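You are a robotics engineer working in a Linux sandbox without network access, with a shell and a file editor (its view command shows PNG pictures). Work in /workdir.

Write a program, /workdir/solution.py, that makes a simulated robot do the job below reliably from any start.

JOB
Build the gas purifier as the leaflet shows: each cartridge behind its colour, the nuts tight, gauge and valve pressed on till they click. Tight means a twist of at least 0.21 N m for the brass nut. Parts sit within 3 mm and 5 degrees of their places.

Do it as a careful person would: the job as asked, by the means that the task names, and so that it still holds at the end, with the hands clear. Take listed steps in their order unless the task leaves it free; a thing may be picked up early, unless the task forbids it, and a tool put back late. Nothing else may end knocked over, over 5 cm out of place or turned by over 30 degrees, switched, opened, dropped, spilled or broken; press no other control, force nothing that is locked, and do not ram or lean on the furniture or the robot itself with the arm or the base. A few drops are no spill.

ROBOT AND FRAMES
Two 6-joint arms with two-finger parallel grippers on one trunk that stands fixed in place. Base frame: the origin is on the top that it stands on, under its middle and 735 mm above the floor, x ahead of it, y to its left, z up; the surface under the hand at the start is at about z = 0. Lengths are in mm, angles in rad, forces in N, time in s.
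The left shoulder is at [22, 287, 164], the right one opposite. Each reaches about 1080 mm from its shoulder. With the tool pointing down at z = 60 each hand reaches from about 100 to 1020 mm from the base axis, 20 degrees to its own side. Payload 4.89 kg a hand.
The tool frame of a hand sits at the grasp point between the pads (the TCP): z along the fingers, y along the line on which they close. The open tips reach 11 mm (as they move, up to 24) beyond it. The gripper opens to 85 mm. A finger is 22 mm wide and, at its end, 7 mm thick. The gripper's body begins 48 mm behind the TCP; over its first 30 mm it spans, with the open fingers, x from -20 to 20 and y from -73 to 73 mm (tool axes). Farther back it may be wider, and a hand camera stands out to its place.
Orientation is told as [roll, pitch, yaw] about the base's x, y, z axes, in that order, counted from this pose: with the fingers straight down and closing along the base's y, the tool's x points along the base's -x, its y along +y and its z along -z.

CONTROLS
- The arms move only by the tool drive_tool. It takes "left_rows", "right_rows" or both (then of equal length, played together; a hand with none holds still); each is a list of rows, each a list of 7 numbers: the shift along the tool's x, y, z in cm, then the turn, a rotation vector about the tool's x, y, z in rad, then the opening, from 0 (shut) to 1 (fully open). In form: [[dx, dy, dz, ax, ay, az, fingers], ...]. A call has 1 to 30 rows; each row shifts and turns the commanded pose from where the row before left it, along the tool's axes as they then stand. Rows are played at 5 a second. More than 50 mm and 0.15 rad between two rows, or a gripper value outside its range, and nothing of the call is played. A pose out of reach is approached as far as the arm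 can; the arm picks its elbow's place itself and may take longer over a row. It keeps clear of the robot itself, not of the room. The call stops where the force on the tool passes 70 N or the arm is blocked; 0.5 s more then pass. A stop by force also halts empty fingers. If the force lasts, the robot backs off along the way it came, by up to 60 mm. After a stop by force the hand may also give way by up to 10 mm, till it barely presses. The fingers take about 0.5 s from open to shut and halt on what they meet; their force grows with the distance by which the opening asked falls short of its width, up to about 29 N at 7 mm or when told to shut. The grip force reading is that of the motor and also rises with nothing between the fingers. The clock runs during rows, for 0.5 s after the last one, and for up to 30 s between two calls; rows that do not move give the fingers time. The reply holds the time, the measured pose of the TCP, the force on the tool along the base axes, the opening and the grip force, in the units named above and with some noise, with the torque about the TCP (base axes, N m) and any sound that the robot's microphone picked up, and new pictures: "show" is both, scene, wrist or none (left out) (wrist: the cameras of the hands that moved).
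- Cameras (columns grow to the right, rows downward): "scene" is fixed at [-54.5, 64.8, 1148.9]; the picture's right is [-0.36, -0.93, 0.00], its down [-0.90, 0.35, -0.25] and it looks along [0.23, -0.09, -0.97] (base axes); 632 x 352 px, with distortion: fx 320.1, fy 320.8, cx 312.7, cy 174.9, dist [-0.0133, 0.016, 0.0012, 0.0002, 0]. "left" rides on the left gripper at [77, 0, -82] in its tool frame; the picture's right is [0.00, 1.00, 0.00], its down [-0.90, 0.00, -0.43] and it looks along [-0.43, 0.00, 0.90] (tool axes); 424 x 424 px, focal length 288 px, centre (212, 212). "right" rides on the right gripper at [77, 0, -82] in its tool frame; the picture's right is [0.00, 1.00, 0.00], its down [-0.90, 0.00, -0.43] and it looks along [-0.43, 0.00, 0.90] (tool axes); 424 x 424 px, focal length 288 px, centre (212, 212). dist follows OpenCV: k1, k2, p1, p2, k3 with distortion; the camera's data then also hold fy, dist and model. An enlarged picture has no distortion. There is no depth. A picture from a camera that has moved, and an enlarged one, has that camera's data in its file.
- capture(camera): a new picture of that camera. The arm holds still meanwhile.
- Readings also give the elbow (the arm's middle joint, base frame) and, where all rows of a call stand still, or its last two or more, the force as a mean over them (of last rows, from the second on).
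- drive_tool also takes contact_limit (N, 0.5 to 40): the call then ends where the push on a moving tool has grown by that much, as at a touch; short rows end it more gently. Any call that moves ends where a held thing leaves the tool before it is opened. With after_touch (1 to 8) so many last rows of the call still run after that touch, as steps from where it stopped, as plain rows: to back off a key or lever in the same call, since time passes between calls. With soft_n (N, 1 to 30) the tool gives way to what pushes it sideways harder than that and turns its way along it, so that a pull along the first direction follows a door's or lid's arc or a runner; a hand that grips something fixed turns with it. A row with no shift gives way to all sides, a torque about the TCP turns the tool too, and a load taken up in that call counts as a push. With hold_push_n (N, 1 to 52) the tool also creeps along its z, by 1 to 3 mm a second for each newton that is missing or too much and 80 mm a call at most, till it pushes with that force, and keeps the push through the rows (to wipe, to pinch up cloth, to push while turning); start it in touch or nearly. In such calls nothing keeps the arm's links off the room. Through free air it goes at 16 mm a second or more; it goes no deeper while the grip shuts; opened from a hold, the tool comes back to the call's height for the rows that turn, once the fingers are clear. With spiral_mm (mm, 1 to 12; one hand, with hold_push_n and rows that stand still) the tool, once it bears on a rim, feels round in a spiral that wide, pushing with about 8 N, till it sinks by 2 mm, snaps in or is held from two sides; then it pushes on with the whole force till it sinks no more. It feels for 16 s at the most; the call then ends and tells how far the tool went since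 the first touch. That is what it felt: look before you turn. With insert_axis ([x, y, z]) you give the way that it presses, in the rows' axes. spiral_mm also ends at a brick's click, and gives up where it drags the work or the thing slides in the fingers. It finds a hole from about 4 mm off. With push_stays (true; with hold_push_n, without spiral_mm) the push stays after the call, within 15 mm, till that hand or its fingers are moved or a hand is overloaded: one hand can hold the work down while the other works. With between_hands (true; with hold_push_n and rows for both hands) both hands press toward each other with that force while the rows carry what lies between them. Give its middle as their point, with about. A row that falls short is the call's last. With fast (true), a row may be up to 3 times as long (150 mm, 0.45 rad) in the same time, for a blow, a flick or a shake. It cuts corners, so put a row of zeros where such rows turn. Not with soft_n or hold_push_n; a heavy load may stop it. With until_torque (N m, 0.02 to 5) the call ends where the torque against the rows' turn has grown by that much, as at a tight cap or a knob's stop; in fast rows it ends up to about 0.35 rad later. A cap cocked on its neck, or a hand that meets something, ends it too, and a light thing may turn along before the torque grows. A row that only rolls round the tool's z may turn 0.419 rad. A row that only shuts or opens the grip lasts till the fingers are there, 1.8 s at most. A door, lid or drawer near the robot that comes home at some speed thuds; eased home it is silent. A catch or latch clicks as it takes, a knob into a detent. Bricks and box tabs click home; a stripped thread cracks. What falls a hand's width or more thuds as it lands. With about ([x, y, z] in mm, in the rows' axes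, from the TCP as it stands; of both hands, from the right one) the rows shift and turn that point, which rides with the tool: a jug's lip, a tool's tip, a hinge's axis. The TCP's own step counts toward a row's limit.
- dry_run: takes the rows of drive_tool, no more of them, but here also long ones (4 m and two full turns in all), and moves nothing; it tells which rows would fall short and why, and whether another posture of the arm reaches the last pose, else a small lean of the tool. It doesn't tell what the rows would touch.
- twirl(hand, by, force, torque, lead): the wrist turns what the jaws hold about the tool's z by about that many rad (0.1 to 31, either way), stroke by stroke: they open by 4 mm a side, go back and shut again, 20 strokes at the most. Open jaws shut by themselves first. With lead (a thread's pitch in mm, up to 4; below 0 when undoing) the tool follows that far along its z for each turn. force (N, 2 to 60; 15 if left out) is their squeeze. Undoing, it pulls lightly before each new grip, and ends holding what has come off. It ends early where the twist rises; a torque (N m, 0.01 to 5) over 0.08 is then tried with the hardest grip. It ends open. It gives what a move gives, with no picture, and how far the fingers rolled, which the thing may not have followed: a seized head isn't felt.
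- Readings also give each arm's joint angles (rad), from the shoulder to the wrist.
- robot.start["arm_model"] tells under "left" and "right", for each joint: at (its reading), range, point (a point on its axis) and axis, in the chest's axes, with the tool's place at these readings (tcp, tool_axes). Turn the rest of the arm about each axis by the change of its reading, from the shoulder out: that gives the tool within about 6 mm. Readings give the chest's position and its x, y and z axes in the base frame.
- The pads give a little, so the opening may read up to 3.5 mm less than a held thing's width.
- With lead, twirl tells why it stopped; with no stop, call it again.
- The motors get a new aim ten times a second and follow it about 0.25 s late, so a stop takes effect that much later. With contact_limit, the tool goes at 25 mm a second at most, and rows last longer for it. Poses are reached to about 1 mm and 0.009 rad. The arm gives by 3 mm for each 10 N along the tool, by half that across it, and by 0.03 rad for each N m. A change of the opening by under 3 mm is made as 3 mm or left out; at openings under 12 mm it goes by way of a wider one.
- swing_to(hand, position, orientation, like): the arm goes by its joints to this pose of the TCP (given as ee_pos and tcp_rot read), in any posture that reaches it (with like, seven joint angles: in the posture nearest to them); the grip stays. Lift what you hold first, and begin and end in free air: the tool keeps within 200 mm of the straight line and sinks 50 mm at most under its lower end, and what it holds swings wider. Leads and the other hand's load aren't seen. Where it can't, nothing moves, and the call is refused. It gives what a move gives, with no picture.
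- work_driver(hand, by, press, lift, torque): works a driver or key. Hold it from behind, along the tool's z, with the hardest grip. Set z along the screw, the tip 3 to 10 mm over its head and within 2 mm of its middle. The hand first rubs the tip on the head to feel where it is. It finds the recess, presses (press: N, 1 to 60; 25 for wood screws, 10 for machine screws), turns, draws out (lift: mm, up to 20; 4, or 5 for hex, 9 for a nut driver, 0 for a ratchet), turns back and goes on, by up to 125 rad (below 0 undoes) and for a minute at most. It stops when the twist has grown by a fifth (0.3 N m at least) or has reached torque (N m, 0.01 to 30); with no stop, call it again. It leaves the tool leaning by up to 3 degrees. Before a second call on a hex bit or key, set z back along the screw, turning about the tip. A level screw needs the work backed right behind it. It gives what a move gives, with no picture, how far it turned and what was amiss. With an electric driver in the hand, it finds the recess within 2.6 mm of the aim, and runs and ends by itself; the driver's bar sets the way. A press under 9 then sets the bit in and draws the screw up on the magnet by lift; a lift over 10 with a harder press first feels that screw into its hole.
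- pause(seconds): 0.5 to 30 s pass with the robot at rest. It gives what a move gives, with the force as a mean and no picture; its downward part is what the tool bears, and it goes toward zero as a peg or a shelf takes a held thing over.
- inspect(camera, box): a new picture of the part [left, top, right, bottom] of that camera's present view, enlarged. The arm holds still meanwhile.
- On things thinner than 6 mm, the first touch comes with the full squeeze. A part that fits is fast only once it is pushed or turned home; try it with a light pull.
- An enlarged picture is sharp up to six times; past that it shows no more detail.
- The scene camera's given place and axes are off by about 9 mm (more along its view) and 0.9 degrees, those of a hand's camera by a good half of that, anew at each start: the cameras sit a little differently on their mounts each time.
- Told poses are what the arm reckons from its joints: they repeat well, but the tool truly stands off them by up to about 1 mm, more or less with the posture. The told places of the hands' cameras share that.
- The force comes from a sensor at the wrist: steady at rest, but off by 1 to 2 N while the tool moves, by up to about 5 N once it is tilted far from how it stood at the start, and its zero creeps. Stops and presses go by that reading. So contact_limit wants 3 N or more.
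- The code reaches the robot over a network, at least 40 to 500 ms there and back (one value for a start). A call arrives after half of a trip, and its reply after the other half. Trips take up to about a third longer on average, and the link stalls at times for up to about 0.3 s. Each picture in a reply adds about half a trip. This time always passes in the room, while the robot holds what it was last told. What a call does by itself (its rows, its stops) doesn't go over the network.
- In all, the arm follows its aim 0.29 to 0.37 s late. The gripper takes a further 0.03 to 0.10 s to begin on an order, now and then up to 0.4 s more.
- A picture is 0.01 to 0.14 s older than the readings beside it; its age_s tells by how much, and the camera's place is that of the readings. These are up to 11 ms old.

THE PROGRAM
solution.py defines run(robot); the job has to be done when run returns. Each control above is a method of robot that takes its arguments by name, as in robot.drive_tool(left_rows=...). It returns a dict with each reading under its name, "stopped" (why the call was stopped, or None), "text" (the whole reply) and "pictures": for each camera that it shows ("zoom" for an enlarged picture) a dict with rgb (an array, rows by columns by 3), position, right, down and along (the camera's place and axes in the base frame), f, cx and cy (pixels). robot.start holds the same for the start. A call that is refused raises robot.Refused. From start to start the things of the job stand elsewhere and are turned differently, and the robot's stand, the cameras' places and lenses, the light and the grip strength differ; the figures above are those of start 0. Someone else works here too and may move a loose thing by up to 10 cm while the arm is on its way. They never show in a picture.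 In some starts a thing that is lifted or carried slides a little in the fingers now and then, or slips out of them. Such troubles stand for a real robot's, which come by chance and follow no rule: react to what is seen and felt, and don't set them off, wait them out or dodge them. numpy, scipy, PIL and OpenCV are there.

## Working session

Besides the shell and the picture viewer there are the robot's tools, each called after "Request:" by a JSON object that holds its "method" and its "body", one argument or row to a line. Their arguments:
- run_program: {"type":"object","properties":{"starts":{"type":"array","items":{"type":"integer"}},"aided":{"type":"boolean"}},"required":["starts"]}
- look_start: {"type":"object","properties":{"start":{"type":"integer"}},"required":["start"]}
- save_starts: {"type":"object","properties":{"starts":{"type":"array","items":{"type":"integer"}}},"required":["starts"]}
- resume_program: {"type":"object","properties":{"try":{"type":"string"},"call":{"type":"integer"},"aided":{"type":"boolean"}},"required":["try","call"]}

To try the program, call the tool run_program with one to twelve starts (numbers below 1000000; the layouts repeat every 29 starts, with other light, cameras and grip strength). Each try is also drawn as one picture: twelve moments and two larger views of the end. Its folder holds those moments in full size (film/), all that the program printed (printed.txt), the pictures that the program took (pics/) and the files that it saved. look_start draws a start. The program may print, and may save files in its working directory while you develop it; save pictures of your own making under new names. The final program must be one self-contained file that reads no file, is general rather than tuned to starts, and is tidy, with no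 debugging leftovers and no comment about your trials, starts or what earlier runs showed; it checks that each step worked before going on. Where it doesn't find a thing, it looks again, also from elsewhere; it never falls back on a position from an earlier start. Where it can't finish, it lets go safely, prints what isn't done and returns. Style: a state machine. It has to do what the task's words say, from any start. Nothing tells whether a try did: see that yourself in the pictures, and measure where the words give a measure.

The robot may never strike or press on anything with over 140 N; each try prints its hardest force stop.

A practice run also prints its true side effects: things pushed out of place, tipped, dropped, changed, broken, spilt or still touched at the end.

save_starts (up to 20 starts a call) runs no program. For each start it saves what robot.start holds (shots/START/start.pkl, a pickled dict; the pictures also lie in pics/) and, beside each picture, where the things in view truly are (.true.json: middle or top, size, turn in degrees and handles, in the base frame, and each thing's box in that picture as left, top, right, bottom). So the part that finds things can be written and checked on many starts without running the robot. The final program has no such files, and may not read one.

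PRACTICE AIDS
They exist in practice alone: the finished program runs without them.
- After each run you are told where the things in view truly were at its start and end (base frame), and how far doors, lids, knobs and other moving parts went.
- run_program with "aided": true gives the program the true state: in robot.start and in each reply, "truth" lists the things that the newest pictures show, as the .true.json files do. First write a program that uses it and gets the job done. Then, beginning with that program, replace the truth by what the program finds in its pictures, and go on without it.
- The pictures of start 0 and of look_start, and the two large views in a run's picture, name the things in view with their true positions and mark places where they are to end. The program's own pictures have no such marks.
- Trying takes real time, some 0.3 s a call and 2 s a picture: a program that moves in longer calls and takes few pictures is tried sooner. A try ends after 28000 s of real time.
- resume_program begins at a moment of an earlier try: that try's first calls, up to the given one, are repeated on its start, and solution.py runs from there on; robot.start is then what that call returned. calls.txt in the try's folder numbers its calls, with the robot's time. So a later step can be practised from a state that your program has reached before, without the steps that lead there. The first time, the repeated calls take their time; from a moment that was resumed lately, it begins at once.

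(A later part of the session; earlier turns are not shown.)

Request:
{"method": "run_program", "body": {
  "starts": [410,411,412,413,414,415,416,417,418]
}}

```text
start 410: the program ran to its end; ended at 1410 s after 588 calls; force stops 0; side effects: none; picture: runs/045_start410/film.png
truly, at the start (base frame, mm): drying cartridge middle [307.0, 149.0, 42.0], turned -67.0 degrees; column sleeve middle [117.0, 79.0, 50.0], turned -109.0 degrees; column lid middle [398.0, -154.0, 11.0], turned -141.0 degrees; oxygen cartridge middle [167.0, 179.0, 42.0], turned 77.0 degrees; column sleeve middle [409.0, 72.0, 50.0], turned 20.0 degrees; column lid middle [346.0, -389.0, 11.0], turned -162.0 degrees; carbon cartridge middle [216.0, 122.0, 42.0], turned -128.0 degrees; column sleeve middle [501.0, 99.0, 50.0], turned -157.0 degrees; column lid middle [425.0, -452.0, 11.0], turned 4.0 degrees; brass nut middle [197.0, -293.0, 9.0], turned -120.0 degrees; brass nut middle [113.0, -270.0, 9.0], turned -85.0 degrees; brass nut middle [195.0, -467.0, 9.0], turned -138.0 degrees; pressure gauge middle [399.0, -300.0, 18.0], turned -106.0 degrees; relief valve middle [256.0, -325.0, 20.0], turned -96.0 degrees; purifier leaflet middle [565.0, -181.0, 133.0], turned -93.0 degrees
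truly, at the end (base frame, mm): drying cartridge middle [304.0, -39.0, 80.0], turned -82.0 degrees; column sleeve middle [303.0, -120.0, 80.0], turned -124.0 degrees; column lid middle [304.0, -120.0, 133.0], turned 114.0 degrees; oxygen cartridge middle [304.0, -120.0, 80.0], turned 62.0 degrees; column sleeve middle [305.0, -40.0, 80.0], turned 21.0 degrees; column lid middle [304.0, -40.0, 133.0], turned -119.0 degrees; carbon cartridge middle [304.0, -200.0, 80.0], turned -158.0 degrees; column sleeve middle [305.0, -200.0, 80.0], turned -172.0 degrees; column lid middle [304.0, -200.0, 133.0], turned 64.0 degrees; brass nut middle [304.0, -200.0, 152.0], turned -43.0 degrees; brass nut middle [304.0, -40.0, 152.0], turned -168.0 degrees; brass nut middle [304.0, -120.0, 152.0], turned -120.0 degrees; pressure gauge middle [240.0, -80.0, 53.0], turned -91.0 degrees; relief valve middle [240.0, -160.0, 55.0], turned -96.0 degrees
The purifier is built.

start 411: the program ran to its end; ended at 1245 s after 538 calls; force stops 0; side effects: none; picture: runs/045_start411/film.png
truly, at the start (base frame, mm): drying cartridge middle [187.0, 90.0, 42.0], turned 63.0 degrees; column sleeve middle [439.0, 57.0, 50.0], turned -168.0 degrees; column lid middle [322.0, -414.0, 11.0], turned 16.0 degrees; oxygen cartridge middle [282.0, 256.0, 42.0], turned 107.0 degrees; column sleeve middle [401.0, 180.0, 50.0], turned -8.0 degrees; column lid middle [427.0, -40.0, 11.0], turned 121.0 degrees; carbon cartridge middle [286.0, 137.0, 42.0], turned -70.0 degrees; column sleeve middle [160.0, 287.0, 50.0], turned 17.0 degrees; column lid middle [192.0, -342.0, 11.0], turned 12.0 degrees; brass nut middle [339.0, -300.0, 9.0], turned -84.0 degrees; brass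 nut middle [192.0, -257.0, 9.0], turned -63.0 degrees; pressure gauge middle [447.0, -254.0, 18.0], turned 165.0 degrees; relief valve middle [507.0, -271.0, 20.0], turned -64.0 degrees; purifier leaflet middle [605.0, -22.0, 133.0], turned -91.0 degrees
truly, at the end (base frame, mm): drying cartridge middle [303.0, 11.0, 80.0], turned 49.0 degrees; column sleeve middle [304.0, -150.0, 80.0], turned -153.0 degrees; column lid middle [304.0, -150.0, 133.0], turned 91.0 degrees; oxygen cartridge middle [305.0, -70.0, 80.0], turned 121.0 degrees; column sleeve middle [303.0, 10.0, 80.0], turned -8.0 degrees; column lid middle [303.0, 10.0, 133.0], turned 105.0 degrees; carbon cartridge middle [303.0, -151.0, 80.0], turned -100.0 degrees; column sleeve middle [305.0, -70.0, 80.0], turned -58.0 degrees; column lid middle [304.0, -70.0, 133.0], turned 42.0 degrees; brass nut middle [304.0, 10.0, 152.0], turned -79.0 degrees; brass nut middle [304.0, -150.0, 152.0], turned -113.0 degrees; brass nut middle [304.0, -70.0, 152.0], turned -140.0 degrees; pressure gauge middle [240.0, -30.0, 53.0], turned -116.0 degrees; relief valve middle [240.0, -110.0, 55.0], turned -109.0 degrees
truly, parts that move: brown sample box lid flap turns from 90 (shut) to 0 (open) degrees: 0 at the start, 0 to 0 on the way, 0 at the end; brown sample box right lid wing turns from 90 (shut) to 0 (open) degrees: 0 at the start, 0 to 0 on the way, 0 at the end
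The purifier is built.

start 412: the program ran to its end; ended at 1350 s after 546 calls; force stops 0; side effects: none; picture: runs/045_start412/film.png
truly, at the start (base frame, mm): drying cartridge middle [151.0, 267.0, 42.0], turned -96.0 degrees; column sleeve middle [371.0, 319.0, 50.0], turned -22.0 degrees; column lid middle [63.0, -252.0, 11.0], turned -112.0 degrees; oxygen cartridge middle [241.0, 327.0, 42.0], turned 130.0 degrees; column sleeve middle [237.0, 516.0, 50.0], turned 111.0 degrees; column lid middle [416.0, -29.0, 11.0], turned 155.0 degrees; carbon cartridge middle [175.0, 139.0, 42.0], turned -72.0 degrees; column sleeve middle [413.0, 172.0, 50.0], turned -126.0 degrees; column lid middle [233.0, -446.0, 11.0], turned 9.0 degrees; brass nut middle [335.0, -158.0, 9.0], turned 129.0 degrees; brass nut middle [129.0, -134.0, 9.0], turned -93.0 degrees; brass nut middle [170.0, -216.0, 9.0], turned -62.0 degrees; pressure gauge middle [395.0, -192.0, 18.0], turned -87.0 degrees; relief valve middle [468.0, -226.0, 20.0], turned -109.0 degrees; purifier leaflet middle [591.0, 42.0, 133.0], turned -90.0 degrees; pellet case middle [620.0, -370.0, 9.0], turned -8.0 degrees
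truly, at the end (base frame, mm): drying cartridge middle [304.0, 111.0, 80.0], turned -168.0 degrees; column sleeve middle [303.0, 109.0, 80.0], turned -22.0 degrees; column lid middle [303.0, -50.0, 133.0], turned -113.0 degrees; oxygen cartridge middle [305.0, 29.0, 80.0], turned 129.0 degrees; column sleeve middle [304.0, -50.0, 80.0], turned 96.0 degrees; column lid middle [304.0, 110.0, 133.0], turned -25.0 degrees; carbon cartridge middle [305.0, -50.0, 80.0], turned 31.0 degrees; column sleeve middle [304.0, 29.0, 80.0], turned -111.0 degrees; column lid middle [304.0, 29.0, 133.0], turned 98.0 degrees; brass nut middle [304.0, 30.0, 152.0], turned 17.0 degrees; brass nut middle [304.0, 110.0, 152.0], turned -123.0 degrees; brass nut middle [304.0, -50.0, 152.0], turned -94.0 degrees; pressure gauge middle [240.0, 70.0, 53.0], turned -99.0 degrees; relief valve middle [240.0, -10.0, 55.0], turned -110.0 degrees
carry: the carbon cartridge slipped out of the fingers
The purifier is built.

start 413: the program ran to its end; ended at 1560 s after 617 calls; force stops 0; side effects: none; picture: runs/045_start413/film.png
truly, at the start (base frame, mm): drying cartridge middle [357.0, 244.0, 42.0], turned -52.0 degrees; column sleeve middle [185.0, -126.0, 50.0], turned -37.0 degrees; column lid middle [314.0, -439.0, 11.0], turned 116.0 degrees; oxygen cartridge middle [225.0, 259.0, 42.0], turned 30.0 degrees; column sleeve middle [164.0, 90.0, 50.0], turned 41.0 degrees; column lid middle [304.0, -352.0, 11.0], turned -53.0 degrees; carbon cartridge middle [255.0, 84.0, 42.0], turned -5.0 degrees; column sleeve middle [412.0, 168.0, 50.0], turned -9.0 degrees; column lid middle [394.0, -192.0, 11.0], turned 101.0 degrees; brass nut middle [171.0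, -262.0, 9.0], turned -15.0 degrees; brass nut middle [238.0, -344.0, 9.0], turned -99.0 degrees; brass nut middle [149.0, -313.0, 9.0], turned -98.0 degrees; pressure gauge middle [361.0, -274.0, 18.0], turned 167.0 degrees; relief valve middle [472.0, -359.0, 14.0], turned 45.0 degrees; purifier leaflet middle [578.0, -81.0, 133.0], turned -89.0 degrees
truly, at the end (base frame, mm): drying cartridge middle [304.0, 9.0, 80.0], turned -82.0 degrees; column sleeve middle [303.0, 10.0, 80.0], turned -37.0 degrees; column lid middle [304.0, -150.0, 133.0], turned -169.0 degrees; oxygen cartridge middle [304.0, -69.0, 80.0], turned 1.0 degrees; column sleeve middle [303.0, -150.0, 80.0], turned 26.0 degrees; column lid middle [304.0, -70.0, 133.0], turned 51.0 degrees; carbon cartridge middle [303.0, -150.0, 80.0], turned 25.0 degrees; column sleeve middle [304.0, -71.0, 80.0], turned 6.0 degrees; column lid middle [304.0, 10.0, 133.0], turned 117.0 degrees; brass nut middle [304.0, -150.0, 152.0], turned -81.0 degrees; brass nut middle [304.0, 10.0, 152.0], turned -121.0 degrees; brass nut middle [304.0, -70.0, 152.0], turned -155.0 degrees; pressure gauge middle [240.0, -30.0, 53.0], turned 168.0 degrees; relief valve middle [240.0, -110.0, 55.0], turned 89.0 degrees
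The purifier is built.

start 414: the program ran to its end; ended at 1321 s after 525 calls; force stops 0; side effects: none; picture: runs/045_start414/film.png
truly, at the start (base frame, mm): drying cartridge middle [268.0, 171.0, 42.0], turned 11.0 degrees; column sleeve middle [343.0, 70.0, 50.0], turned 79.0 degrees; column lid middle [525.0, -289.0, 11.0], turned -87.0 degrees; oxygen cartridge middle [228.0, 268.0, 42.0], turned -104.0 degrees; column sleeve middle [113.0, 93.0, 50.0], turned 37.0 degrees; column lid middle [135.0, -72.0, 11.0], turned -47.0 degrees; carbon cartridge middle [172.0, 4.0, 42.0], turned 89.0 degrees; column sleeve middle [269.0, 350.0, 50.0], turned -52.0 degrees; column lid middle [169.0, -552.0, 11.0], turned -139.0 degrees; brass nut middle [252.0, -345.0, 9.0], turned -54.0 degrees; brass nut middle [380.0, -327.0, 9.0], turned 76.0 degrees; pressure gauge middle [420.0, -267.0, 18.0], turned 48.0 degrees; relief valve middle [373.0, -429.0, 20.0], turned -100.0 degrees; purifier leaflet middle [573.0, 10.0, 133.0], turned -86.0 degrees; pellet case middle [620.0, -520.0, 9.0], turned -8.0 degrees
truly, at the end (base frame, mm): drying cartridge middle [304.0, -39.0, 80.0], turned -5.0 degrees; column sleeve middle [305.0, -40.0, 80.0], turned 79.0 degrees; column lid middle [304.0, -120.0, 133.0], turned -57.0 degrees; oxygen cartridge middle [304.0, -120.0, 80.0], turned -119.0 degrees; column sleeve middle [304.0, -201.0, 80.0], turned 8.0 degrees; column lid middle [304.0, -40.0, 133.0], turned -93.0 degrees; carbon cartridge middle [304.0, -201.0, 80.0], turned 44.0 degrees; column sleeve middle [304.0, -120.0, 80.0], turned -67.0 degrees; column lid middle [304.0, -200.0, 133.0], turned -34.0 degrees; brass nut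 middle [304.0, -120.0, 152.0], turned 99.0 degrees; brass nut middle [304.0, -200.0, 152.0], turned -104.0 degrees; brass nut middle [304.0, -40.0, 152.0], turned 44.0 degrees; pressure gauge middle [240.0, -80.0, 53.0], turned 33.0 degrees; relief valve middle [241.0, -160.0, 55.0], turned -69.0 degrees
truly, parts that move: brown sample box lid flap turns from 90 (shut) to 0 (open) degrees: 0 at the start, 0 to 0 on the way, 0 at the end
The purifier is built.

start 415: the program ran to its end; ended at 1334 s after 547 calls; force stops 0; side effects: none; picture: runs/045_start415/film.png
truly, at the start (base frame, mm): drying cartridge middle [192.0, 35.0, 42.0], turned -58.0 degrees; column sleeve middle [73.0, -92.0, 50.0], turned -179.0 degrees; column lid middle [168.0, -34.0, 11.0], turned -21.0 degrees; oxygen cartridge middle [311.0, 265.0, 42.0], turned 56.0 degrees; column sleeve middle [306.0, 90.0, 50.0], turned 54.0 degrees; column lid middle [501.0, -409.0, 11.0], turned -128.0 degrees; carbon cartridge middle [216.0, 96.0, 42.0], turned -83.0 degrees; column sleeve middle [400.0, 26.0, 50.0], turned -168.0 degrees; column lid middle [379.0, -218.0, 11.0], turned -140.0 degrees; brass nut middle [118.0, -222.0, 9.0], turned -62.0 degrees; brass nut middle [239.0, -390.0, 9.0], turned -118.0 degrees; brass nut middle [290.0, -477.0, 9.0], turned -125.0 degrees; pressure gauge middle [311.0, -342.0, 18.0], turned -122.0 degrees; relief valve middle [323.0, -409.0, 14.0], turned 163.0 degrees; purifier leaflet middle [575.0, -93.0, 133.0], turned -99.0 degrees
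truly, at the end (base frame, mm): drying cartridge middle [304.0, -41.0, 80.0], turned -74.0 degrees; column sleeve middle [304.0, -40.0, 80.0], turned 151.0 degrees; column lid middle [304.0, -40.0, 133.0], turned -7.0 degrees; oxygen cartridge middle [305.0, -121.0, 80.0], turned 71.0 degrees; column sleeve middle [304.0, -119.0, 80.0], turned 54.0 degrees; column lid middle [304.0, -199.0, 133.0], turned -68.0 degrees; carbon cartridge middle [305.0, -200.0, 80.0], turned -157.0 degrees; column sleeve middle [304.0, -200.0, 80.0], turned -168.0 degrees; column lid middle [304.0, -120.0, 133.0], turned 115.0 degrees; brass nut middle [304.0, -200.0, 152.0], turned -135.0 degrees; brass nut middle [304.0, -40.0, 152.0], turned 55.0 degrees; brass nut middle [304.0, -120.0, 152.0], turned -97.0 degrees; pressure gauge middle [240.0, -80.0, 53.0], turned -62.0 degrees; relief valve middle [241.0, -160.0, 56.0], turned 179.0 degrees
truly, parts that move: brown sample box lid flap turns from 90 (shut) to 0 (open) degrees: 0 at the start, 0 to 0 on the way, 0 at the end
The purifier is built.

start 416: the program ran to its end; ended at 1334 s after 542 calls; force stops 0; side effects: none; picture: runs/045_start416/film.png
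truly, at the start (base frame, mm): column sleeve middle [125.0, -114.0, 50.0], turned 137.0 degrees; column lid middle [435.0, -414.0, 11.0], turned 16.0 degrees; oxygen cartridge middle [297.0, 309.0, 42.0], turned -59.0 degrees; column sleeve middle [99.0, 100.0, 50.0], turned -67.0 degrees; column lid middle [324.0, -424.0, 11.0], turned -139.0 degrees; carbon cartridge middle [111.0, 17.0, 42.0], turned -61.0 degrees; column sleeve middle [416.0, 336.0, 50.0], turned 165.0 degrees; column lid middle [45.0, -246.0, 11.0], turned 20.0 degrees; brass nut middle [142.0, -230.0, 9.0], turned 163.0 degrees; brass nut middle [272.0, -331.0, 9.0], turned -79.0 degrees; brass nut middle [206.0, -335.0, 9.0], turned -156.0 degrees; pressure gauge middle [484.0, -274.0, 18.0], turned -136.0 degrees; relief valve middle [342.0, -347.0, 20.0], turned -56.0 degrees; purifier leaflet middle [546.0, 39.0, 133.0], turned -101.0 degrees
truly, at the end (base frame, mm): drying cartridge middle [303.0, 10.0, 80.0], turned -151.0 degrees; column sleeve middle [305.0, 10.0, 80.0], turned 122.0 degrees; column lid middle [304.0, -151.0, 133.0], turned 75.0 degrees; oxygen cartridge middle [304.0, -71.0, 80.0], turned -104.0 degrees; column sleeve middle [305.0, -150.0, 80.0], turned -97.0 degrees; column lid middle [304.0, -70.0, 133.0], turned -19.0 degrees; carbon cartridge middle [304.0, -151.0, 80.0], turned 44.0 degrees; column sleeve middle [304.0, -70.0, 80.0], turned 165.0 degrees; column lid middle [304.0, 11.0, 133.0], turned -25.0 degrees; brass nut middle [304.0, -150.0, 152.0], turned 84.0 degrees; brass nut middle [304.0, -70.0, 152.0], turned -82.0 degrees; brass nut middle [304.0, 10.0, 152.0], turned -147.0 degrees; pressure gauge middle [240.0, -30.0, 53.0], turned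 -136.0 degrees; relief valve middle [240.0, -110.0, 55.0], turned -41.0 degrees
The purifier is built.

start 417: the program ran to its end; ended at 1389 s after 544 calls; force stops 0; side effects: none; picture: runs/045_start417/film.png
truly, at the start (base frame, mm): drying cartridge middle [103.0, 243.0, 42.0], turned -104.0 degrees; column sleeve middle [404.0, 115.0, 50.0], turned 167.0 degrees; column lid middle [323.0, -276.0, 11.0], turned 107.0 degrees; oxygen cartridge middle [334.0, 333.0, 42.0], turned -126.0 degrees; column sleeve middle [442.0, 321.0, 50.0], turned -90.0 degrees; column lid middle [157.0, -304.0, 11.0], turned -78.0 degrees; carbon cartridge middle [357.0, 229.0, 42.0], turned 18.0 degrees; column sleeve middle [132.0, 62.0, 50.0], turned 117.0 degrees; brass nut middle [195.0, -140.0, 9.0], turned -53.0 degrees; brass nut middle [191.0, -207.0, 9.0], turned -98.0 degrees; brass nut middle [230.0, -318.0, 9.0], turned -105.0 degrees; pressure gauge middle [313.0, -195.0, 18.0], turned 12.0 degrees; relief valve middle [397.0, -152.0, 20.0], turned -126.0 degrees; pellet case middle [620.0, -370.0, 9.0], turned -8.0 degrees; brown sample box right lid wing middle [792.0, -325.0, 2.0], turned to 0.0 degrees (shut 90.0, open 0.0); brown sample box lid flap middle [705.0, -420.0, 2.0], turned to 0.0 degrees (shut 90.0, open 0.0)
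truly, at the end (base frame, mm): drying cartridge middle [303.0, 110.0, 80.0], turned -164.0 degrees; column sleeve middle [304.0, 31.0, 80.0], turned -178.0 degrees; column lid middle [304.0, -50.0, 133.0], turned 106.0 degrees; oxygen cartridge middle [304.0, 31.0, 80.0], turned -140.0 degrees; column sleeve middle [304.0, 110.0, 80.0], turned -90.0 degrees; column lid middle [304.0, 30.0, 133.0], turned -93.0 degrees; carbon cartridge middle [304.0, -50.0, 80.0], turned 18.0 degrees; column sleeve middle [304.0, -51.0, 80.0], turned 102.0 degrees; column lid middle [303.0, 110.0, 133.0], turned -178.0 degrees; brass nut middle [304.0, 110.0, 152.0], turned -91.0 degrees; brass nut middle [304.0, 30.0, 152.0], turned -91.0 degrees; brass nut middle [304.0, -50.0, 152.0], turned -134.0 degrees; pressure gauge middle [240.0, 70.0, 53.0], turned -3.0 degrees; relief valve middle [240.0, -10.0, 55.0], turned -125.0 degrees
truly, parts that move: brown sample box right lid wing turns from 90 (shut) to 0 (open) degrees: 0 at the start, 0 to 0 on the way, 0 at the end; brown sample box lid flap turns from 90 (shut) to 0 (open) degrees: 0 at the start, 0 to 0 on the way, 0 at the end
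The purifier is built.

start 418: the program ran to its end; ended at 1311 s after 526 calls; force stops 0; side effects: none; picture: runs/045_start418/film.png
truly, at the start (base frame, mm): drying cartridge middle [122.0, 209.0, 42.0], turned -53.0 degrees; column sleeve middle [186.0, -26.0, 50.0], turned 102.0 degrees; column lid middle [75.0, -118.0, 11.0], turned -104.0 degrees; oxygen cartridge middle [251.0, 311.0, 42.0], turned -51.0 degrees; column sleeve middle [319.0, 307.0, 50.0], turned 172.0 degrees; column lid middle [288.0, -502.0, 11.0], turned 80.0 degrees; carbon cartridge middle [298.0, 189.0, 42.0], turned -143.0 degrees; column sleeve middle [100.0, 133.0, 50.0], turned -160.0 degrees; column lid middle [409.0, -70.0, 11.0], turned -76.0 degrees; brass nut middle [218.0, -255.0, 9.0], turned -31.0 degrees; brass nut middle [181.0, -372.0, 9.0], turned -94.0 degrees; brass nut middle [299.0, -413.0, 9.0], turned 41.0 degrees; pressure gauge middle [312.0, -259.0, 18.0], turned -53.0 degrees; relief valve middle [379.0, -338.0, 20.0], turned -68.0 degrees; purifier leaflet middle [583.0, -62.0, 133.0], turned -84.0 degrees; strontium ball middle [580.0, 625.0, 27.0], turned -180.0 degrees
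truly, at the end (base frame, mm): drying cartridge middle [303.0, 10.0, 80.0], turned -98.0 degrees; column sleeve middle [304.0, -71.0, 80.0], turned 101.0 degrees; column lid middle [304.0, 10.0, 133.0], turned -149.0 degrees; oxygen cartridge middle [304.0, -70.0, 80.0], turned -21.0 degrees; column sleeve middle [304.0, 10.0, 80.0], turned 157.0 degrees; column lid middle [304.0, -70.0, 133.0], turned -176.0 degrees; carbon cartridge middle [303.0, -150.0, 80.0], turned 158.0 degrees; column sleeve middle [304.0, -150.0, 80.0], turned 170.0 degrees; column lid middle [304.0, -150.0, 133.0], turned -166.0 degrees; brass nut middle [304.0, -150.0, 152.0], turned -95.0 degrees; brass nut middle [304.0, -70.0, 152.0], turned 26.0 degrees; brass nut middle [304.0, 10.0, 152.0], turned 53.0 degrees; pressure gauge middle [240.0, -30.0, 53.0], turned -143.0 degrees; relief valve middle [240.0, -110.0, 55.0], turned -53.0 degrees
The purifier is built.
```

```bash
cd /workdir && md5sum solution.py runs/045_start418/solution.py && cat src/*.py | md5sum && ls runs | tail -4
```

```text
a059a7b827922182ff38c36c3160e59e  solution.py
a059a7b827922182ff38c36c3160e59e  runs/045_start418/solution.py
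a059a7b827922182ff38c36c3160e59e  -
045_start415
045_start416
045_start417
045_start418
```

Request:
{"method": "run_program", "body": {
  "starts": [419,420,421,422,423,424,425,426,427,428]
}}

```text
start 419: the program ran to its end; ended at 790 s after 219 calls; force stops 0; side effects: none; picture: runs/046_start419/film.png
truly, at the start (base frame, mm): drying cartridge middle [391.0, 167.0, 42.0], turned -35.0 degrees; column sleeve middle [186.0, -168.0, 50.0], turned -21.0 degrees; column lid middle [162.0, -501.0, 11.0], turned 107.0 degrees; oxygen cartridge middle [222.0, 253.0, 42.0], turned 70.0 degrees; column sleeve middle [149.0, 18.0, 50.0], turned -119.0 degrees; column lid middle [408.0, -187.0, 11.0], turned 107.0 degrees; carbon cartridge middle [215.0, 104.0, 42.0], turned 64.0 degrees; column sleeve middle [318.0, 285.0, 50.0], turned -19.0 degrees; column lid middle [203.0, -299.0, 11.0], turned -116.0 degrees; brass nut middle [305.0, -302.0, 9.0], turned 60.0 degrees; brass nut middle [223.0, -371.0, 9.0], turned -105.0 degrees; pressure gauge middle [407.0, -302.0, 18.0], turned -56.0 degrees; relief valve middle [286.0, -377.0, 20.0], turned -105.0 degrees; purifier leaflet middle [576.0, -109.0, 133.0], turned -91.0 degrees
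truly, at the end (base frame, mm): drying cartridge middle [391.0, 167.0, 42.0], turned -35.0 degrees; column sleeve middle [186.0, -168.0, 50.0], turned -21.0 degrees; column lid middle [162.0, -501.0, 11.0], turned 107.0 degrees; oxygen cartridge middle [222.0, 253.0, 42.0], turned 70.0 degrees; column sleeve middle [149.0, 18.0, 50.0], turned -119.0 degrees; column lid middle [408.0, -187.0, 11.0], turned 107.0 degrees; carbon cartridge middle [215.0, 104.0, 42.0], turned 64.0 degrees; column sleeve middle [318.0, 285.0, 50.0], turned -19.0 degrees; column lid middle [203.0, -299.0, 11.0], turned -116.0 degrees; brass nut middle [305.0, -302.0, 9.0], turned 60.0 degrees; brass nut middle [111.0, -286.0, 9.0], turned -70.0 degrees; brass nut middle [223.0, -371.0, 9.0], turned -105.0 degrees; pressure gauge middle [407.0, -302.0, 18.0], turned -56.0 degrees; relief valve middle [286.0, -377.0, 20.0], turned -105.0 degrees
truly, parts that move: brown sample box lid flap turns from 90 (shut) to 0 (open) degrees: 0 at the start, 0 to 0 on the way, 0 at the end; brown sample box right lid wing turns from 90 (shut) to 0 (open) degrees: 0 at the start, 0 to 0 on the way, 0 at the end
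Not done: drying cartridge, oxygen cartridge, carbon cartridge, sleeve, sleeve, sleeve, lid, lid, lid, brass nut, brass nut, brass nut, relief valve, gauge.

start 420: the program ran to its end; ended at 1358 s after 574 calls; force stops 0; side effects: none; picture: runs/046_start420/film.png
truly, at the start (base frame, mm): drying cartridge middle [210.0, 194.0, 42.0], turned -105.0 degrees; column sleeve middle [85.0, 184.0, 50.0], turned 148.0 degrees; column lid middle [251.0, -525.0, 11.0], turned 82.0 degrees; oxygen cartridge middle [147.0, 292.0, 42.0], turned 134.0 degrees; column sleeve middle [316.0, 206.0, 50.0], turned 27.0 degrees; column lid middle [457.0, -431.0, 11.0], turned -48.0 degrees; carbon cartridge middle [166.0, 8.0, 42.0], turned -76.0 degrees; column sleeve middle [103.0, -59.0, 50.0], turned -11.0 degrees; column lid middle [236.0, -312.0, 11.0], turned 95.0 degrees; brass nut middle [94.0, -227.0, 9.0], turned -63.0 degrees; brass nut middle [174.0, -278.0, 9.0], turned -170.0 degrees; brass nut middle [172.0, -385.0, 9.0], turned -101.0 degrees; pressure gauge middle [361.0, -310.0, 18.0], turned -83.0 degrees; relief valve middle [376.0, -405.0, 14.0], turned 94.0 degrees; purifier leaflet middle [540.0, -36.0, 133.0], turned -90.0 degrees
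truly, at the end (base frame, mm): drying cartridge middle [304.0, 10.0, 80.0], turned -135.0 degrees; column sleeve middle [304.0, -149.0, 80.0], turned 118.0 degrees; column lid middle [304.0, -150.0, 133.0], turned -158.0 degrees; oxygen cartridge middle [304.0, -70.0, 80.0], turned 44.0 degrees; column sleeve middle [305.0, 10.0, 80.0], turned 12.0 degrees; column lid middle [305.0, -70.0, 133.0], turned 26.0 degrees; carbon cartridge middle [305.0, -151.0, 80.0], turned -91.0 degrees; column sleeve middle [304.0, -69.0, 80.0], turned -56.0 degrees; column lid middle [304.0, 10.0, 133.0], turned 125.0 degrees; brass nut middle [304.0, -70.0, 152.0], turned -160.0 degrees; brass nut middle [304.0, -150.0, 152.0], turned 25.0 degrees; brass nut middle [304.0, 10.0, 152.0], turned -79.0 degrees; pressure gauge middle [240.0, -30.0, 53.0], turned -83.0 degrees; relief valve middle [241.0, -110.0, 55.0], turned -87.0 degrees
The purifier is built.

start 421: the program ran to its end; ended at 1405 s after 561 calls; force stops 0; side effects: none; picture: runs/046_start421/film.png
truly, at the start (base frame, mm): drying cartridge middle [313.0, 258.0, 42.0], turned 164.0 degrees; column sleeve middle [394.0, -80.0, 50.0], turned -17.0 degrees; column lid middle [241.0, -524.0, 11.0], turned -23.0 degrees; oxygen cartridge middle [207.0, 310.0, 42.0], turned -101.0 degrees; column sleeve middle [78.0, 51.0, 50.0], turned -2.0 degrees; column lid middle [331.0, -375.0, 11.0], turned 104.0 degrees; carbon cartridge middle [151.0, 61.0, 42.0], turned -67.0 degrees; column sleeve middle [323.0, 118.0, 50.0], turned 75.0 degrees; column lid middle [322.0, -479.0, 11.0], turned -70.0 degrees; brass nut middle [343.0, -290.0, 9.0], turned -57.0 degrees; brass nut middle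 [136.0, -324.0, 9.0], turned -61.0 degrees; brass nut middle [197.0, -368.0, 9.0], turned -125.0 degrees; pressure gauge middle [285.0, -269.0, 18.0], turned -90.0 degrees; relief valve middle [458.0, -348.0, 20.0], turned -95.0 degrees
truly, at the end (base frame, mm): drying cartridge middle [303.0, 10.0, 80.0], turned 149.0 degrees; column sleeve middle [304.0, -150.0, 80.0], turned -77.0 degrees; column lid middle [305.0, -150.0, 133.0], turned 82.0 degrees; oxygen cartridge middle [304.0, -71.0, 80.0], turned -131.0 degrees; column sleeve middle [304.0, -70.0, 80.0], turned 41.0 degrees; column lid middle [304.0, -70.0, 133.0], turned -166.0 degrees; carbon cartridge middle [304.0, -149.0, 80.0], turned -72.0 degrees; column sleeve middle [305.0, 10.0, 80.0], turned 75.0 degrees; column lid middle [304.0, 10.0, 133.0], turned -25.0 degrees; brass nut middle [304.0, 10.0, 152.0], turned -65.0 degrees; brass nut middle [304.0, -70.0, 152.0], turned 147.0 degrees; brass nut middle [304.0, -150.0, 152.0], turned 62.0 degrees; pressure gauge middle [240.0, -30.0, 53.0], turned -30.0 degrees; relief valve middle [240.0, -110.0, 55.0], turned -5.0 degrees
truly, parts that move: brown sample box lid flap turns from 90 (shut) to 0 (open) degrees: 0 at the start, 0 to 0 on the way, 0 at the end; brown sample box right lid wing turns from 90 (shut) to 0 (open) degrees: 0 at the start, 0 to 0 on the way, 0 at the end; brown sample box lid turns from 90 (shut) to 0 (open) degrees: 0 at the start, 0 to 0 on the way, 0 at the end
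set_down: the brass nut slipped out of the fingers
grasp: the brass nut slipped out of the fingers
The purifier is built.

start 422: the program ran to its end; ended at 1263 s after 506 calls; force stops 0; side effects: none; picture: runs/046_start422/film.png
truly, at the start (base frame, mm): drying cartridge middle [298.0, 344.0, 42.0], turned -91.0 degrees; column sleeve middle [318.0, 425.0, 50.0], turned 119.0 degrees; column lid middle [137.0, 21.0, 11.0], turned 119.0 degrees; oxygen cartridge middle [219.0, 299.0, 42.0], turned 134.0 degrees; column sleeve middle [140.0, 188.0, 50.0], turned 118.0 degrees; column lid middle [416.0, -87.0, 11.0], turned -160.0 degrees; carbon cartridge middle [338.0, 194.0, 42.0], turned 132.0 degrees; column sleeve middle [425.0, 273.0, 50.0], turned -94.0 degrees; column lid middle [387.0, -286.0, 11.0], turned 53.0 degrees; brass nut middle [178.0, -120.0, 9.0], turned -112.0 degrees; brass nut middle [111.0, -217.0, 9.0], turned -109.0 degrees; brass nut middle [286.0, -340.0, 9.0], turned -114.0 degrees; pressure gauge middle [289.0, -257.0, 18.0], turned -71.0 degrees; relief valve middle [405.0, -191.0, 20.0], turned -83.0 degrees; purifier leaflet middle [589.0, -75.0, 133.0], turned -91.0 degrees
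truly, at the end (base frame, mm): drying cartridge middle [304.0, 111.0, 80.0], turned -106.0 degrees; column sleeve middle [304.0, 31.0, 80.0], turned -151.0 degrees; column lid middle [304.0, 30.0, 133.0], turned 14.0 degrees; oxygen cartridge middle [304.0, 29.0, 80.0], turned 104.0 degrees; column sleeve middle [304.0, -49.0, 80.0], turned 73.0 degrees; column lid middle [304.0, 110.0, 133.0], turned -145.0 degrees; carbon cartridge middle [304.0, -50.0, 80.0], turned 147.0 degrees; column sleeve middle [305.0, 110.0, 80.0], turned -94.0 degrees; column lid middle [305.0, -50.0, 133.0], turned 113.0 degrees; brass nut middle [304.0, 110.0, 152.0], turned -140.0 degrees; brass nut middle [304.0, 30.0, 152.0], turned -173.0 degrees; brass nut middle [304.0, -50.0, 152.0], turned -86.0 degrees; pressure gauge middle [240.0, 70.0, 53.0], turned -86.0 degrees; relief valve middle [241.0, -10.0, 56.0], turned -83.0 degrees
The purifier is built.

start 423: the program ran to its end; ended at 1289 s after 526 calls; force stops 0; side effects: none; picture: runs/046_start423/film.png
truly, at the start (base frame, mm): drying cartridge middle [222.0, 203.0, 42.0], turned -79.0 degrees; column sleeve middle [423.0, 135.0, 50.0], turned -102.0 degrees; column lid middle [336.0, -477.0, 11.0], turned -139.0 degrees; oxygen cartridge middle [196.0, 291.0, 42.0], turned -58.0 degrees; column sleeve middle [313.0, 464.0, 50.0], turned -79.0 degrees; carbon cartridge middle [235.0, 131.0, 42.0], turned -158.0 degrees; column sleeve middle [404.0, -80.0, 50.0], turned -110.0 degrees; brass nut middle [282.0, -296.0, 9.0], turned -157.0 degrees; brass nut middle [240.0, -361.0, 9.0], turned 60.0 degrees; pressure gauge middle [348.0, -236.0, 18.0], turned -94.0 degrees; relief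 valve middle [274.0, -224.0, 20.0], turned -85.0 degrees; purifier leaflet middle [588.0, -111.0, 133.0], turned -87.0 degrees
truly, at the end (base frame, mm): drying cartridge middle [304.0, 60.0, 80.0], turned -94.0 degrees; column sleeve middle [305.0, -20.0, 80.0], turned -87.0 degrees; column lid middle [304.0, 61.0, 133.0], turned -49.0 degrees; oxygen cartridge middle [304.0, -21.0, 80.0], turned -73.0 degrees; column sleeve middle [304.0, -99.0, 80.0], turned 40.0 degrees; column lid middle [304.0, -19.0, 133.0], turned -98.0 degrees; carbon cartridge middle [304.0, -100.0, 80.0], turned -98.0 degrees; column sleeve middle [304.0, 61.0, 80.0], turned -109.0 degrees; column lid middle [304.0, -100.0, 133.0], turned -44.0 degrees; brass nut middle [304.0, 60.0, 152.0], turned -118.0 degrees; brass nut middle [304.0, -100.0, 152.0], turned -81.0 degrees; brass nut middle [304.0, -20.0, 152.0], turned 39.0 degrees; pressure gauge middle [240.0, 20.0, 53.0], turned -108.0 degrees; relief valve middle [241.0, -60.0, 55.0], turned -85.0 degrees
truly, parts that move: brown sample box lid flap turns from 90 (shut) to 0 (open) degrees: 0 at the start, 0 to 0 on the way, 0 at the end
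The purifier is built.

start 424: the program ran to its end; ended at 1470 s after 562 calls; force stops 0; side effects: none; picture: runs/046_start424/film.png
truly, at the start (base frame, mm): drying cartridge middle [225.0, 262.0, 42.0], turned -52.0 degrees; column sleeve middle [175.0, -76.0, 50.0], turned -137.0 degrees; column lid middle [365.0, -241.0, 11.0], turned 39.0 degrees; oxygen cartridge middle [285.0, 355.0, 42.0], turned 175.0 degrees; column sleeve middle [83.0, -65.0, 50.0], turned 159.0 degrees; carbon cartridge middle [307.0, 124.0, 42.0], turned 18.0 degrees; column sleeve middle [436.0, 156.0, 50.0], turned 114.0 degrees; column lid middle [158.0, -314.0, 11.0], turned -23.0 degrees; brass nut middle [177.0, -192.0, 9.0], turned -62.0 degrees; brass nut middle [126.0, -210.0, 9.0], turned -96.0 degrees; brass nut middle [309.0, -431.0, 9.0], turned -74.0 degrees; pressure gauge middle [287.0, -315.0, 18.0], turned -91.0 degrees; relief valve middle [415.0, -393.0, 14.0], turned -45.0 degrees; purifier leaflet middle [555.0, -119.0, 133.0], turned -87.0 degrees
truly, at the end (base frame, mm): drying cartridge middle [304.0, 10.0, 80.0], turned -67.0 degrees; column sleeve middle [303.0, -70.0, 80.0], turned -124.0 degrees; column lid middle [305.0, -150.0, 133.0], turned -21.0 degrees; oxygen cartridge middle [304.0, -70.0, 80.0], turned -170.0 degrees; column sleeve middle [305.0, 10.0, 80.0], turned -82.0 degrees; column lid middle [304.0, 11.0, 133.0], turned -79.0 degrees; carbon cartridge middle [304.0, -150.0, 80.0], turned -12.0 degrees; column sleeve middle [304.0, -149.0, 80.0], turned 115.0 degrees; column lid middle [304.0, -71.0, 133.0], turned -23.0 degrees; brass nut middle [304.0, -150.0, 152.0], turned -95.0 degrees;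 brass nut middle [304.0, -70.0, 152.0], turned -147.0 degrees; brass nut middle [304.0, 10.0, 152.0], turned -73.0 degrees; pressure gauge middle [240.0, -30.0, 53.0], turned -91.0 degrees; relief valve middle [240.0, -110.0, 55.0], turned 91.0 degrees
truly, parts that move: brown sample box lid flap turns from 90 (shut) to 0 (open) degrees: 0 at the start, 0 to 0 on the way, 0 at the end
The purifier is built.

start 425: the program ran to its end; ended at 1497 s after 530 calls; force stops 0; side effects: none; picture: runs/046_start425/film.png
truly, at the start (base frame, mm): drying cartridge middle [183.0, 132.0, 42.0], turned -57.0 degrees; column sleeve middle [180.0, -129.0, 50.0], turned 22.0 degrees; column lid middle [272.0, -277.0, 11.0], turned 87.0 degrees; oxygen cartridge middle [355.0, 208.0, 42.0], turned 23.0 degrees; column sleeve middle [177.0, 201.0, 50.0], turned -156.0 degrees; carbon cartridge middle [301.0, 183.0, 42.0], turned -71.0 degrees; column sleeve middle [430.0, -35.0, 50.0], turned 77.0 degrees; column lid middle [444.0, -526.0, 11.0], turned -57.0 degrees; brass nut middle [172.0, -211.0, 9.0], turned -70.0 degrees; brass nut middle [79.0, -299.0, 9.0], turned 144.0 degrees; brass nut middle [146.0, -290.0, 9.0], turned -93.0 degrees; pressure gauge middle [382.0, -301.0, 18.0], turned -67.0 degrees; relief valve middle [408.0, -364.0, 20.0], turned -117.0 degrees; purifier leaflet middle [598.0, 7.0, 133.0], turned -88.0 degrees; wafer case middle [620.0, -590.0, 9.0], turned 6.0 degrees; pellet case middle [620.0, -470.0, 9.0], turned -8.0 degrees
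truly, at the end (base frame, mm): drying cartridge middle [305.0, 9.0, 80.0], turned -88.0 degrees; column sleeve middle [304.0, 10.0, 80.0], turned 22.0 degrees; column lid middle [304.0, -150.0, 133.0], turned 86.0 degrees; oxygen cartridge middle [305.0, -70.0, 80.0], turned 53.0 degrees; column sleeve middle [303.0, -71.0, 80.0], turned -171.0 degrees; column lid middle [304.0, 10.0, 133.0], turned -107.0 degrees; carbon cartridge middle [303.0, -151.0, 80.0], turned -116.0 degrees; column sleeve middle [304.0, -150.0, 80.0], turned 92.0 degrees; column lid middle [303.0, -70.0, 133.0], turned 32.0 degrees; brass nut middle [304.0, -150.0, 152.0], turned -121.0 degrees; brass nut middle [304.0, 10.0, 152.0], turned -44.0 degrees; brass nut middle [304.0, -70.0, 152.0], turned 149.0 degrees; pressure gauge middle [240.0, -30.0, 53.0], turned -37.0 degrees; relief valve middle [240.0, -110.0, 55.0], turned -57.0 degrees
truly, parts that move: brown sample box lid flap turns from 90 (shut) to 0 (open) degrees: 0 at the start, 0 to 0 on the way, 0 at the end; brown sample box lid turns from 90 (shut) to 0 (open) degrees: 0 at the start, 0 to 0 on the way, 0 at the end; brown sample box right lid wing turns from 90 (shut) to 0 (open) degrees: 0 at the start, 0 to 0 on the way, 0 at the end
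The purifier is built.

start 426: the program ran to its end; ended at 1440 s after 538 calls; force stops 0; side effects: none; picture: runs/046_start426/film.png
truly, at the start (base frame, mm): drying cartridge middle [314.0, 270.0, 42.0], turned -60.0 degrees; column sleeve middle [403.0, 3.0, 50.0], turned -81.0 degrees; column lid middle [110.0, -22.0, 11.0], turned -161.0 degrees; oxygen cartridge middle [365.0, 465.0, 42.0], turned 162.0 degrees; column sleeve middle [372.0, 90.0, 50.0], turned 173.0 degrees; column lid middle [110.0, -228.0, 11.0], turned -39.0 degrees; carbon cartridge middle [133.0, 194.0, 42.0], turned -155.0 degrees; column sleeve middle [167.0, 284.0, 50.0], turned 151.0 degrees; column lid middle [381.0, -104.0, 11.0], turned 64.0 degrees; brass nut middle [292.0, -171.0, 9.0], turned -112.0 degrees; brass nut middle [249.0, -256.0, 9.0], turned -100.0 degrees; brass nut middle [199.0, -211.0, 9.0], turned -67.0 degrees; pressure gauge middle [314.0, -260.0, 18.0], turned -71.0 degrees; relief valve middle [445.0, -171.0, 14.0], turned 92.0 degrees; purifier leaflet middle [568.0, 87.0, 133.0], turned -96.0 degrees
truly, at the end (base frame, mm): drying cartridge middle [305.0, 110.0, 80.0], turned 16.0 degrees; column sleeve middle [305.0, 30.0, 80.0], turned -82.0 degrees; column lid middle [304.0, 29.0, 133.0], turned 79.0 degrees; oxygen cartridge middle [304.0, 30.0, 80.0], turned -78.0 degrees; column sleeve middle [305.0, 110.0, 80.0], turned 143.0 degrees; column lid middle [304.0, -50.0, 133.0], turned -41.0 degrees; carbon cartridge middle [303.0, -50.0, 80.0], turned 160.0 degrees; column sleeve middle [305.0, -50.0, 80.0], turned 105.0 degrees; column lid middle [304.0, 110.0, 133.0], turned -12.0 degrees; brass nut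 middle [304.0, 110.0, 152.0], turned -161.0 degrees; brass nut middle [304.0, 30.0, 152.0], turned -85.0 degrees; brass nut middle [304.0, -50.0, 152.0], turned -110.0 degrees; pressure gauge middle [240.0, 70.0, 53.0], turned -86.0 degrees; relief valve middle [240.0, -10.0, 55.0], turned 136.0 degrees
The purifier is built.

start 427: the program ran to its end; ended at 1365 s after 563 calls; force stops 0; side effects: none; picture: runs/046_start427/film.png
truly, at the start (base frame, mm): drying cartridge middle [304.0, 373.0, 42.0], turned -94.0 degrees; column sleeve middle [422.0, 249.0, 50.0], turned 162.0 degrees; column lid middle [147.0, -256.0, 11.0], turned 165.0 degrees; oxygen cartridge middle [297.0, 597.0, 42.0], turned -112.0 degrees; column sleeve middle [164.0, 234.0, 50.0], turned 15.0 degrees; column lid middle [147.0, 106.0, 11.0], turned -86.0 degrees; carbon cartridge middle [213.0, 352.0, 42.0], turned -106.0 degrees; column sleeve middle [374.0, 449.0, 50.0], turned 150.0 degrees; column lid middle [357.0, -320.0, 11.0], turned -48.0 degrees; brass nut middle [161.0, -24.0, 9.0], turned -115.0 degrees; brass nut middle [339.0, -77.0, 9.0], turned 5.0 degrees; brass nut middle [202.0, -106.0, 9.0], turned -52.0 degrees; pressure gauge middle [293.0, -141.0, 18.0], turned -78.0 degrees; relief valve middle [405.0, -63.0, 20.0], turned -117.0 degrees; purifier leaflet middle [585.0, 157.0, 133.0], turned -86.0 degrees; pellet case middle [620.0, -270.0, 9.0], turned -8.0 degrees
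truly, at the end (base frame, mm): drying cartridge middle [304.0, 209.0, 80.0], turned -94.0 degrees; column sleeve middle [305.0, 209.0, 80.0], turned 162.0 degrees; column lid middle [305.0, 130.0, 133.0], turned 149.0 degrees; oxygen cartridge middle [304.0, 130.0, 80.0], turned -22.0 degrees; column sleeve middle [304.0, 129.0, 80.0], turned 45.0 degrees; column lid middle [304.0, 210.0, 133.0], turned -41.0 degrees; carbon cartridge middle [303.0, 50.0, 80.0], turned -105.0 degrees; column sleeve middle [304.0, 50.0, 80.0], turned -90.0 degrees; column lid middle [304.0, 49.0, 133.0], turned 12.0 degrees; brass nut middle [304.0, 210.0, 152.0], turned -141.0 degrees; brass nut middle [304.0, 130.0, 152.0], turned -29.0 degrees; brass nut middle [304.0, 50.0, 152.0], turned -104.0 degrees; pressure gauge middle [240.0, 170.0, 53.0], turned -107.0 degrees; relief valve middle [240.0, 90.0, 55.0], turned -30.0 degrees
grasp: the relief valve slipped out of the fingers
The purifier is built.

start 428: the program ran to its end; ended at 1623 s after 595 calls; force stops 0; side effects: none; picture: runs/046_start428/film.png
truly, at the start (base frame, mm): drying cartridge middle [169.0, 2.0, 42.0], turned 75.0 degrees; column sleeve middle [402.0, 87.0, 50.0], turned 150.0 degrees; column lid middle [382.0, 4.0, 11.0], turned 72.0 degrees; oxygen cartridge middle [189.0, 165.0, 42.0], turned -118.0 degrees; column sleeve middle [62.0, 106.0, 50.0], turned -57.0 degrees; column lid middle [395.0, -278.0, 11.0], turned -79.0 degrees; carbon cartridge middle [328.0, 101.0, 42.0], turned -102.0 degrees; column sleeve middle [443.0, 348.0, 50.0], turned -33.0 degrees; column lid middle [70.0, -195.0, 11.0], turned -87.0 degrees; brass nut middle [243.0, -310.0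, 9.0], turned -117.0 degrees; brass nut middle [201.0, -460.0, 9.0], turned 108.0 degrees; pressure gauge middle [306.0, -380.0, 18.0], turned -128.0 degrees; relief valve middle [435.0, -395.0, 14.0], turned -130.0 degrees; pellet case middle [620.0, -520.0, 9.0], turned -8.0 degrees; purifier leaflet middle [580.0, -113.0, 133.0], turned -96.0 degrees; wafer case middle [620.0, -640.0, 9.0], turned 6.0 degrees
truly, at the end (base frame, mm): drying cartridge middle [304.0, -39.0, 80.0], turned 60.0 degrees; column sleeve middle [303.0, -120.0, 80.0], turned 165.0 degrees; column lid middle [303.0, -40.0, 133.0], turned -78.0 degrees; oxygen cartridge middle [304.0, -119.0, 80.0], turned -133.0 degrees; column sleeve middle [303.0, -200.0, 80.0], turned -87.0 degrees; column lid middle [304.0, -199.0, 133.0], turned -34.0 degrees; carbon cartridge middle [304.0, -200.0, 80.0], turned -133.0 degrees; column sleeve middle [304.0, -40.0, 80.0], turned -48.0 degrees; column lid middle [304.0, -119.0, 133.0], turned -87.0 degrees; brass nut middle [304.0, -120.0, 152.0], turned -163.0 degrees; brass nut middle [304.0, -200.0, 152.0], turned -93.0 degrees; brass nut middle [304.0, -40.0, 152.0], turned 115.0 degrees; pressure gauge middle [240.0, -80.0, 53.0], turned -128.0 degrees; relief valve middle [240.0, -160.0, 55.0], turned 75.0 degrees
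truly, parts that move: brown sample box lid flap turns from 90 (shut) to 0 (open) degrees: 0 at the start, 0 to 0 on the way, 0 at the end
The purifier is built.
```

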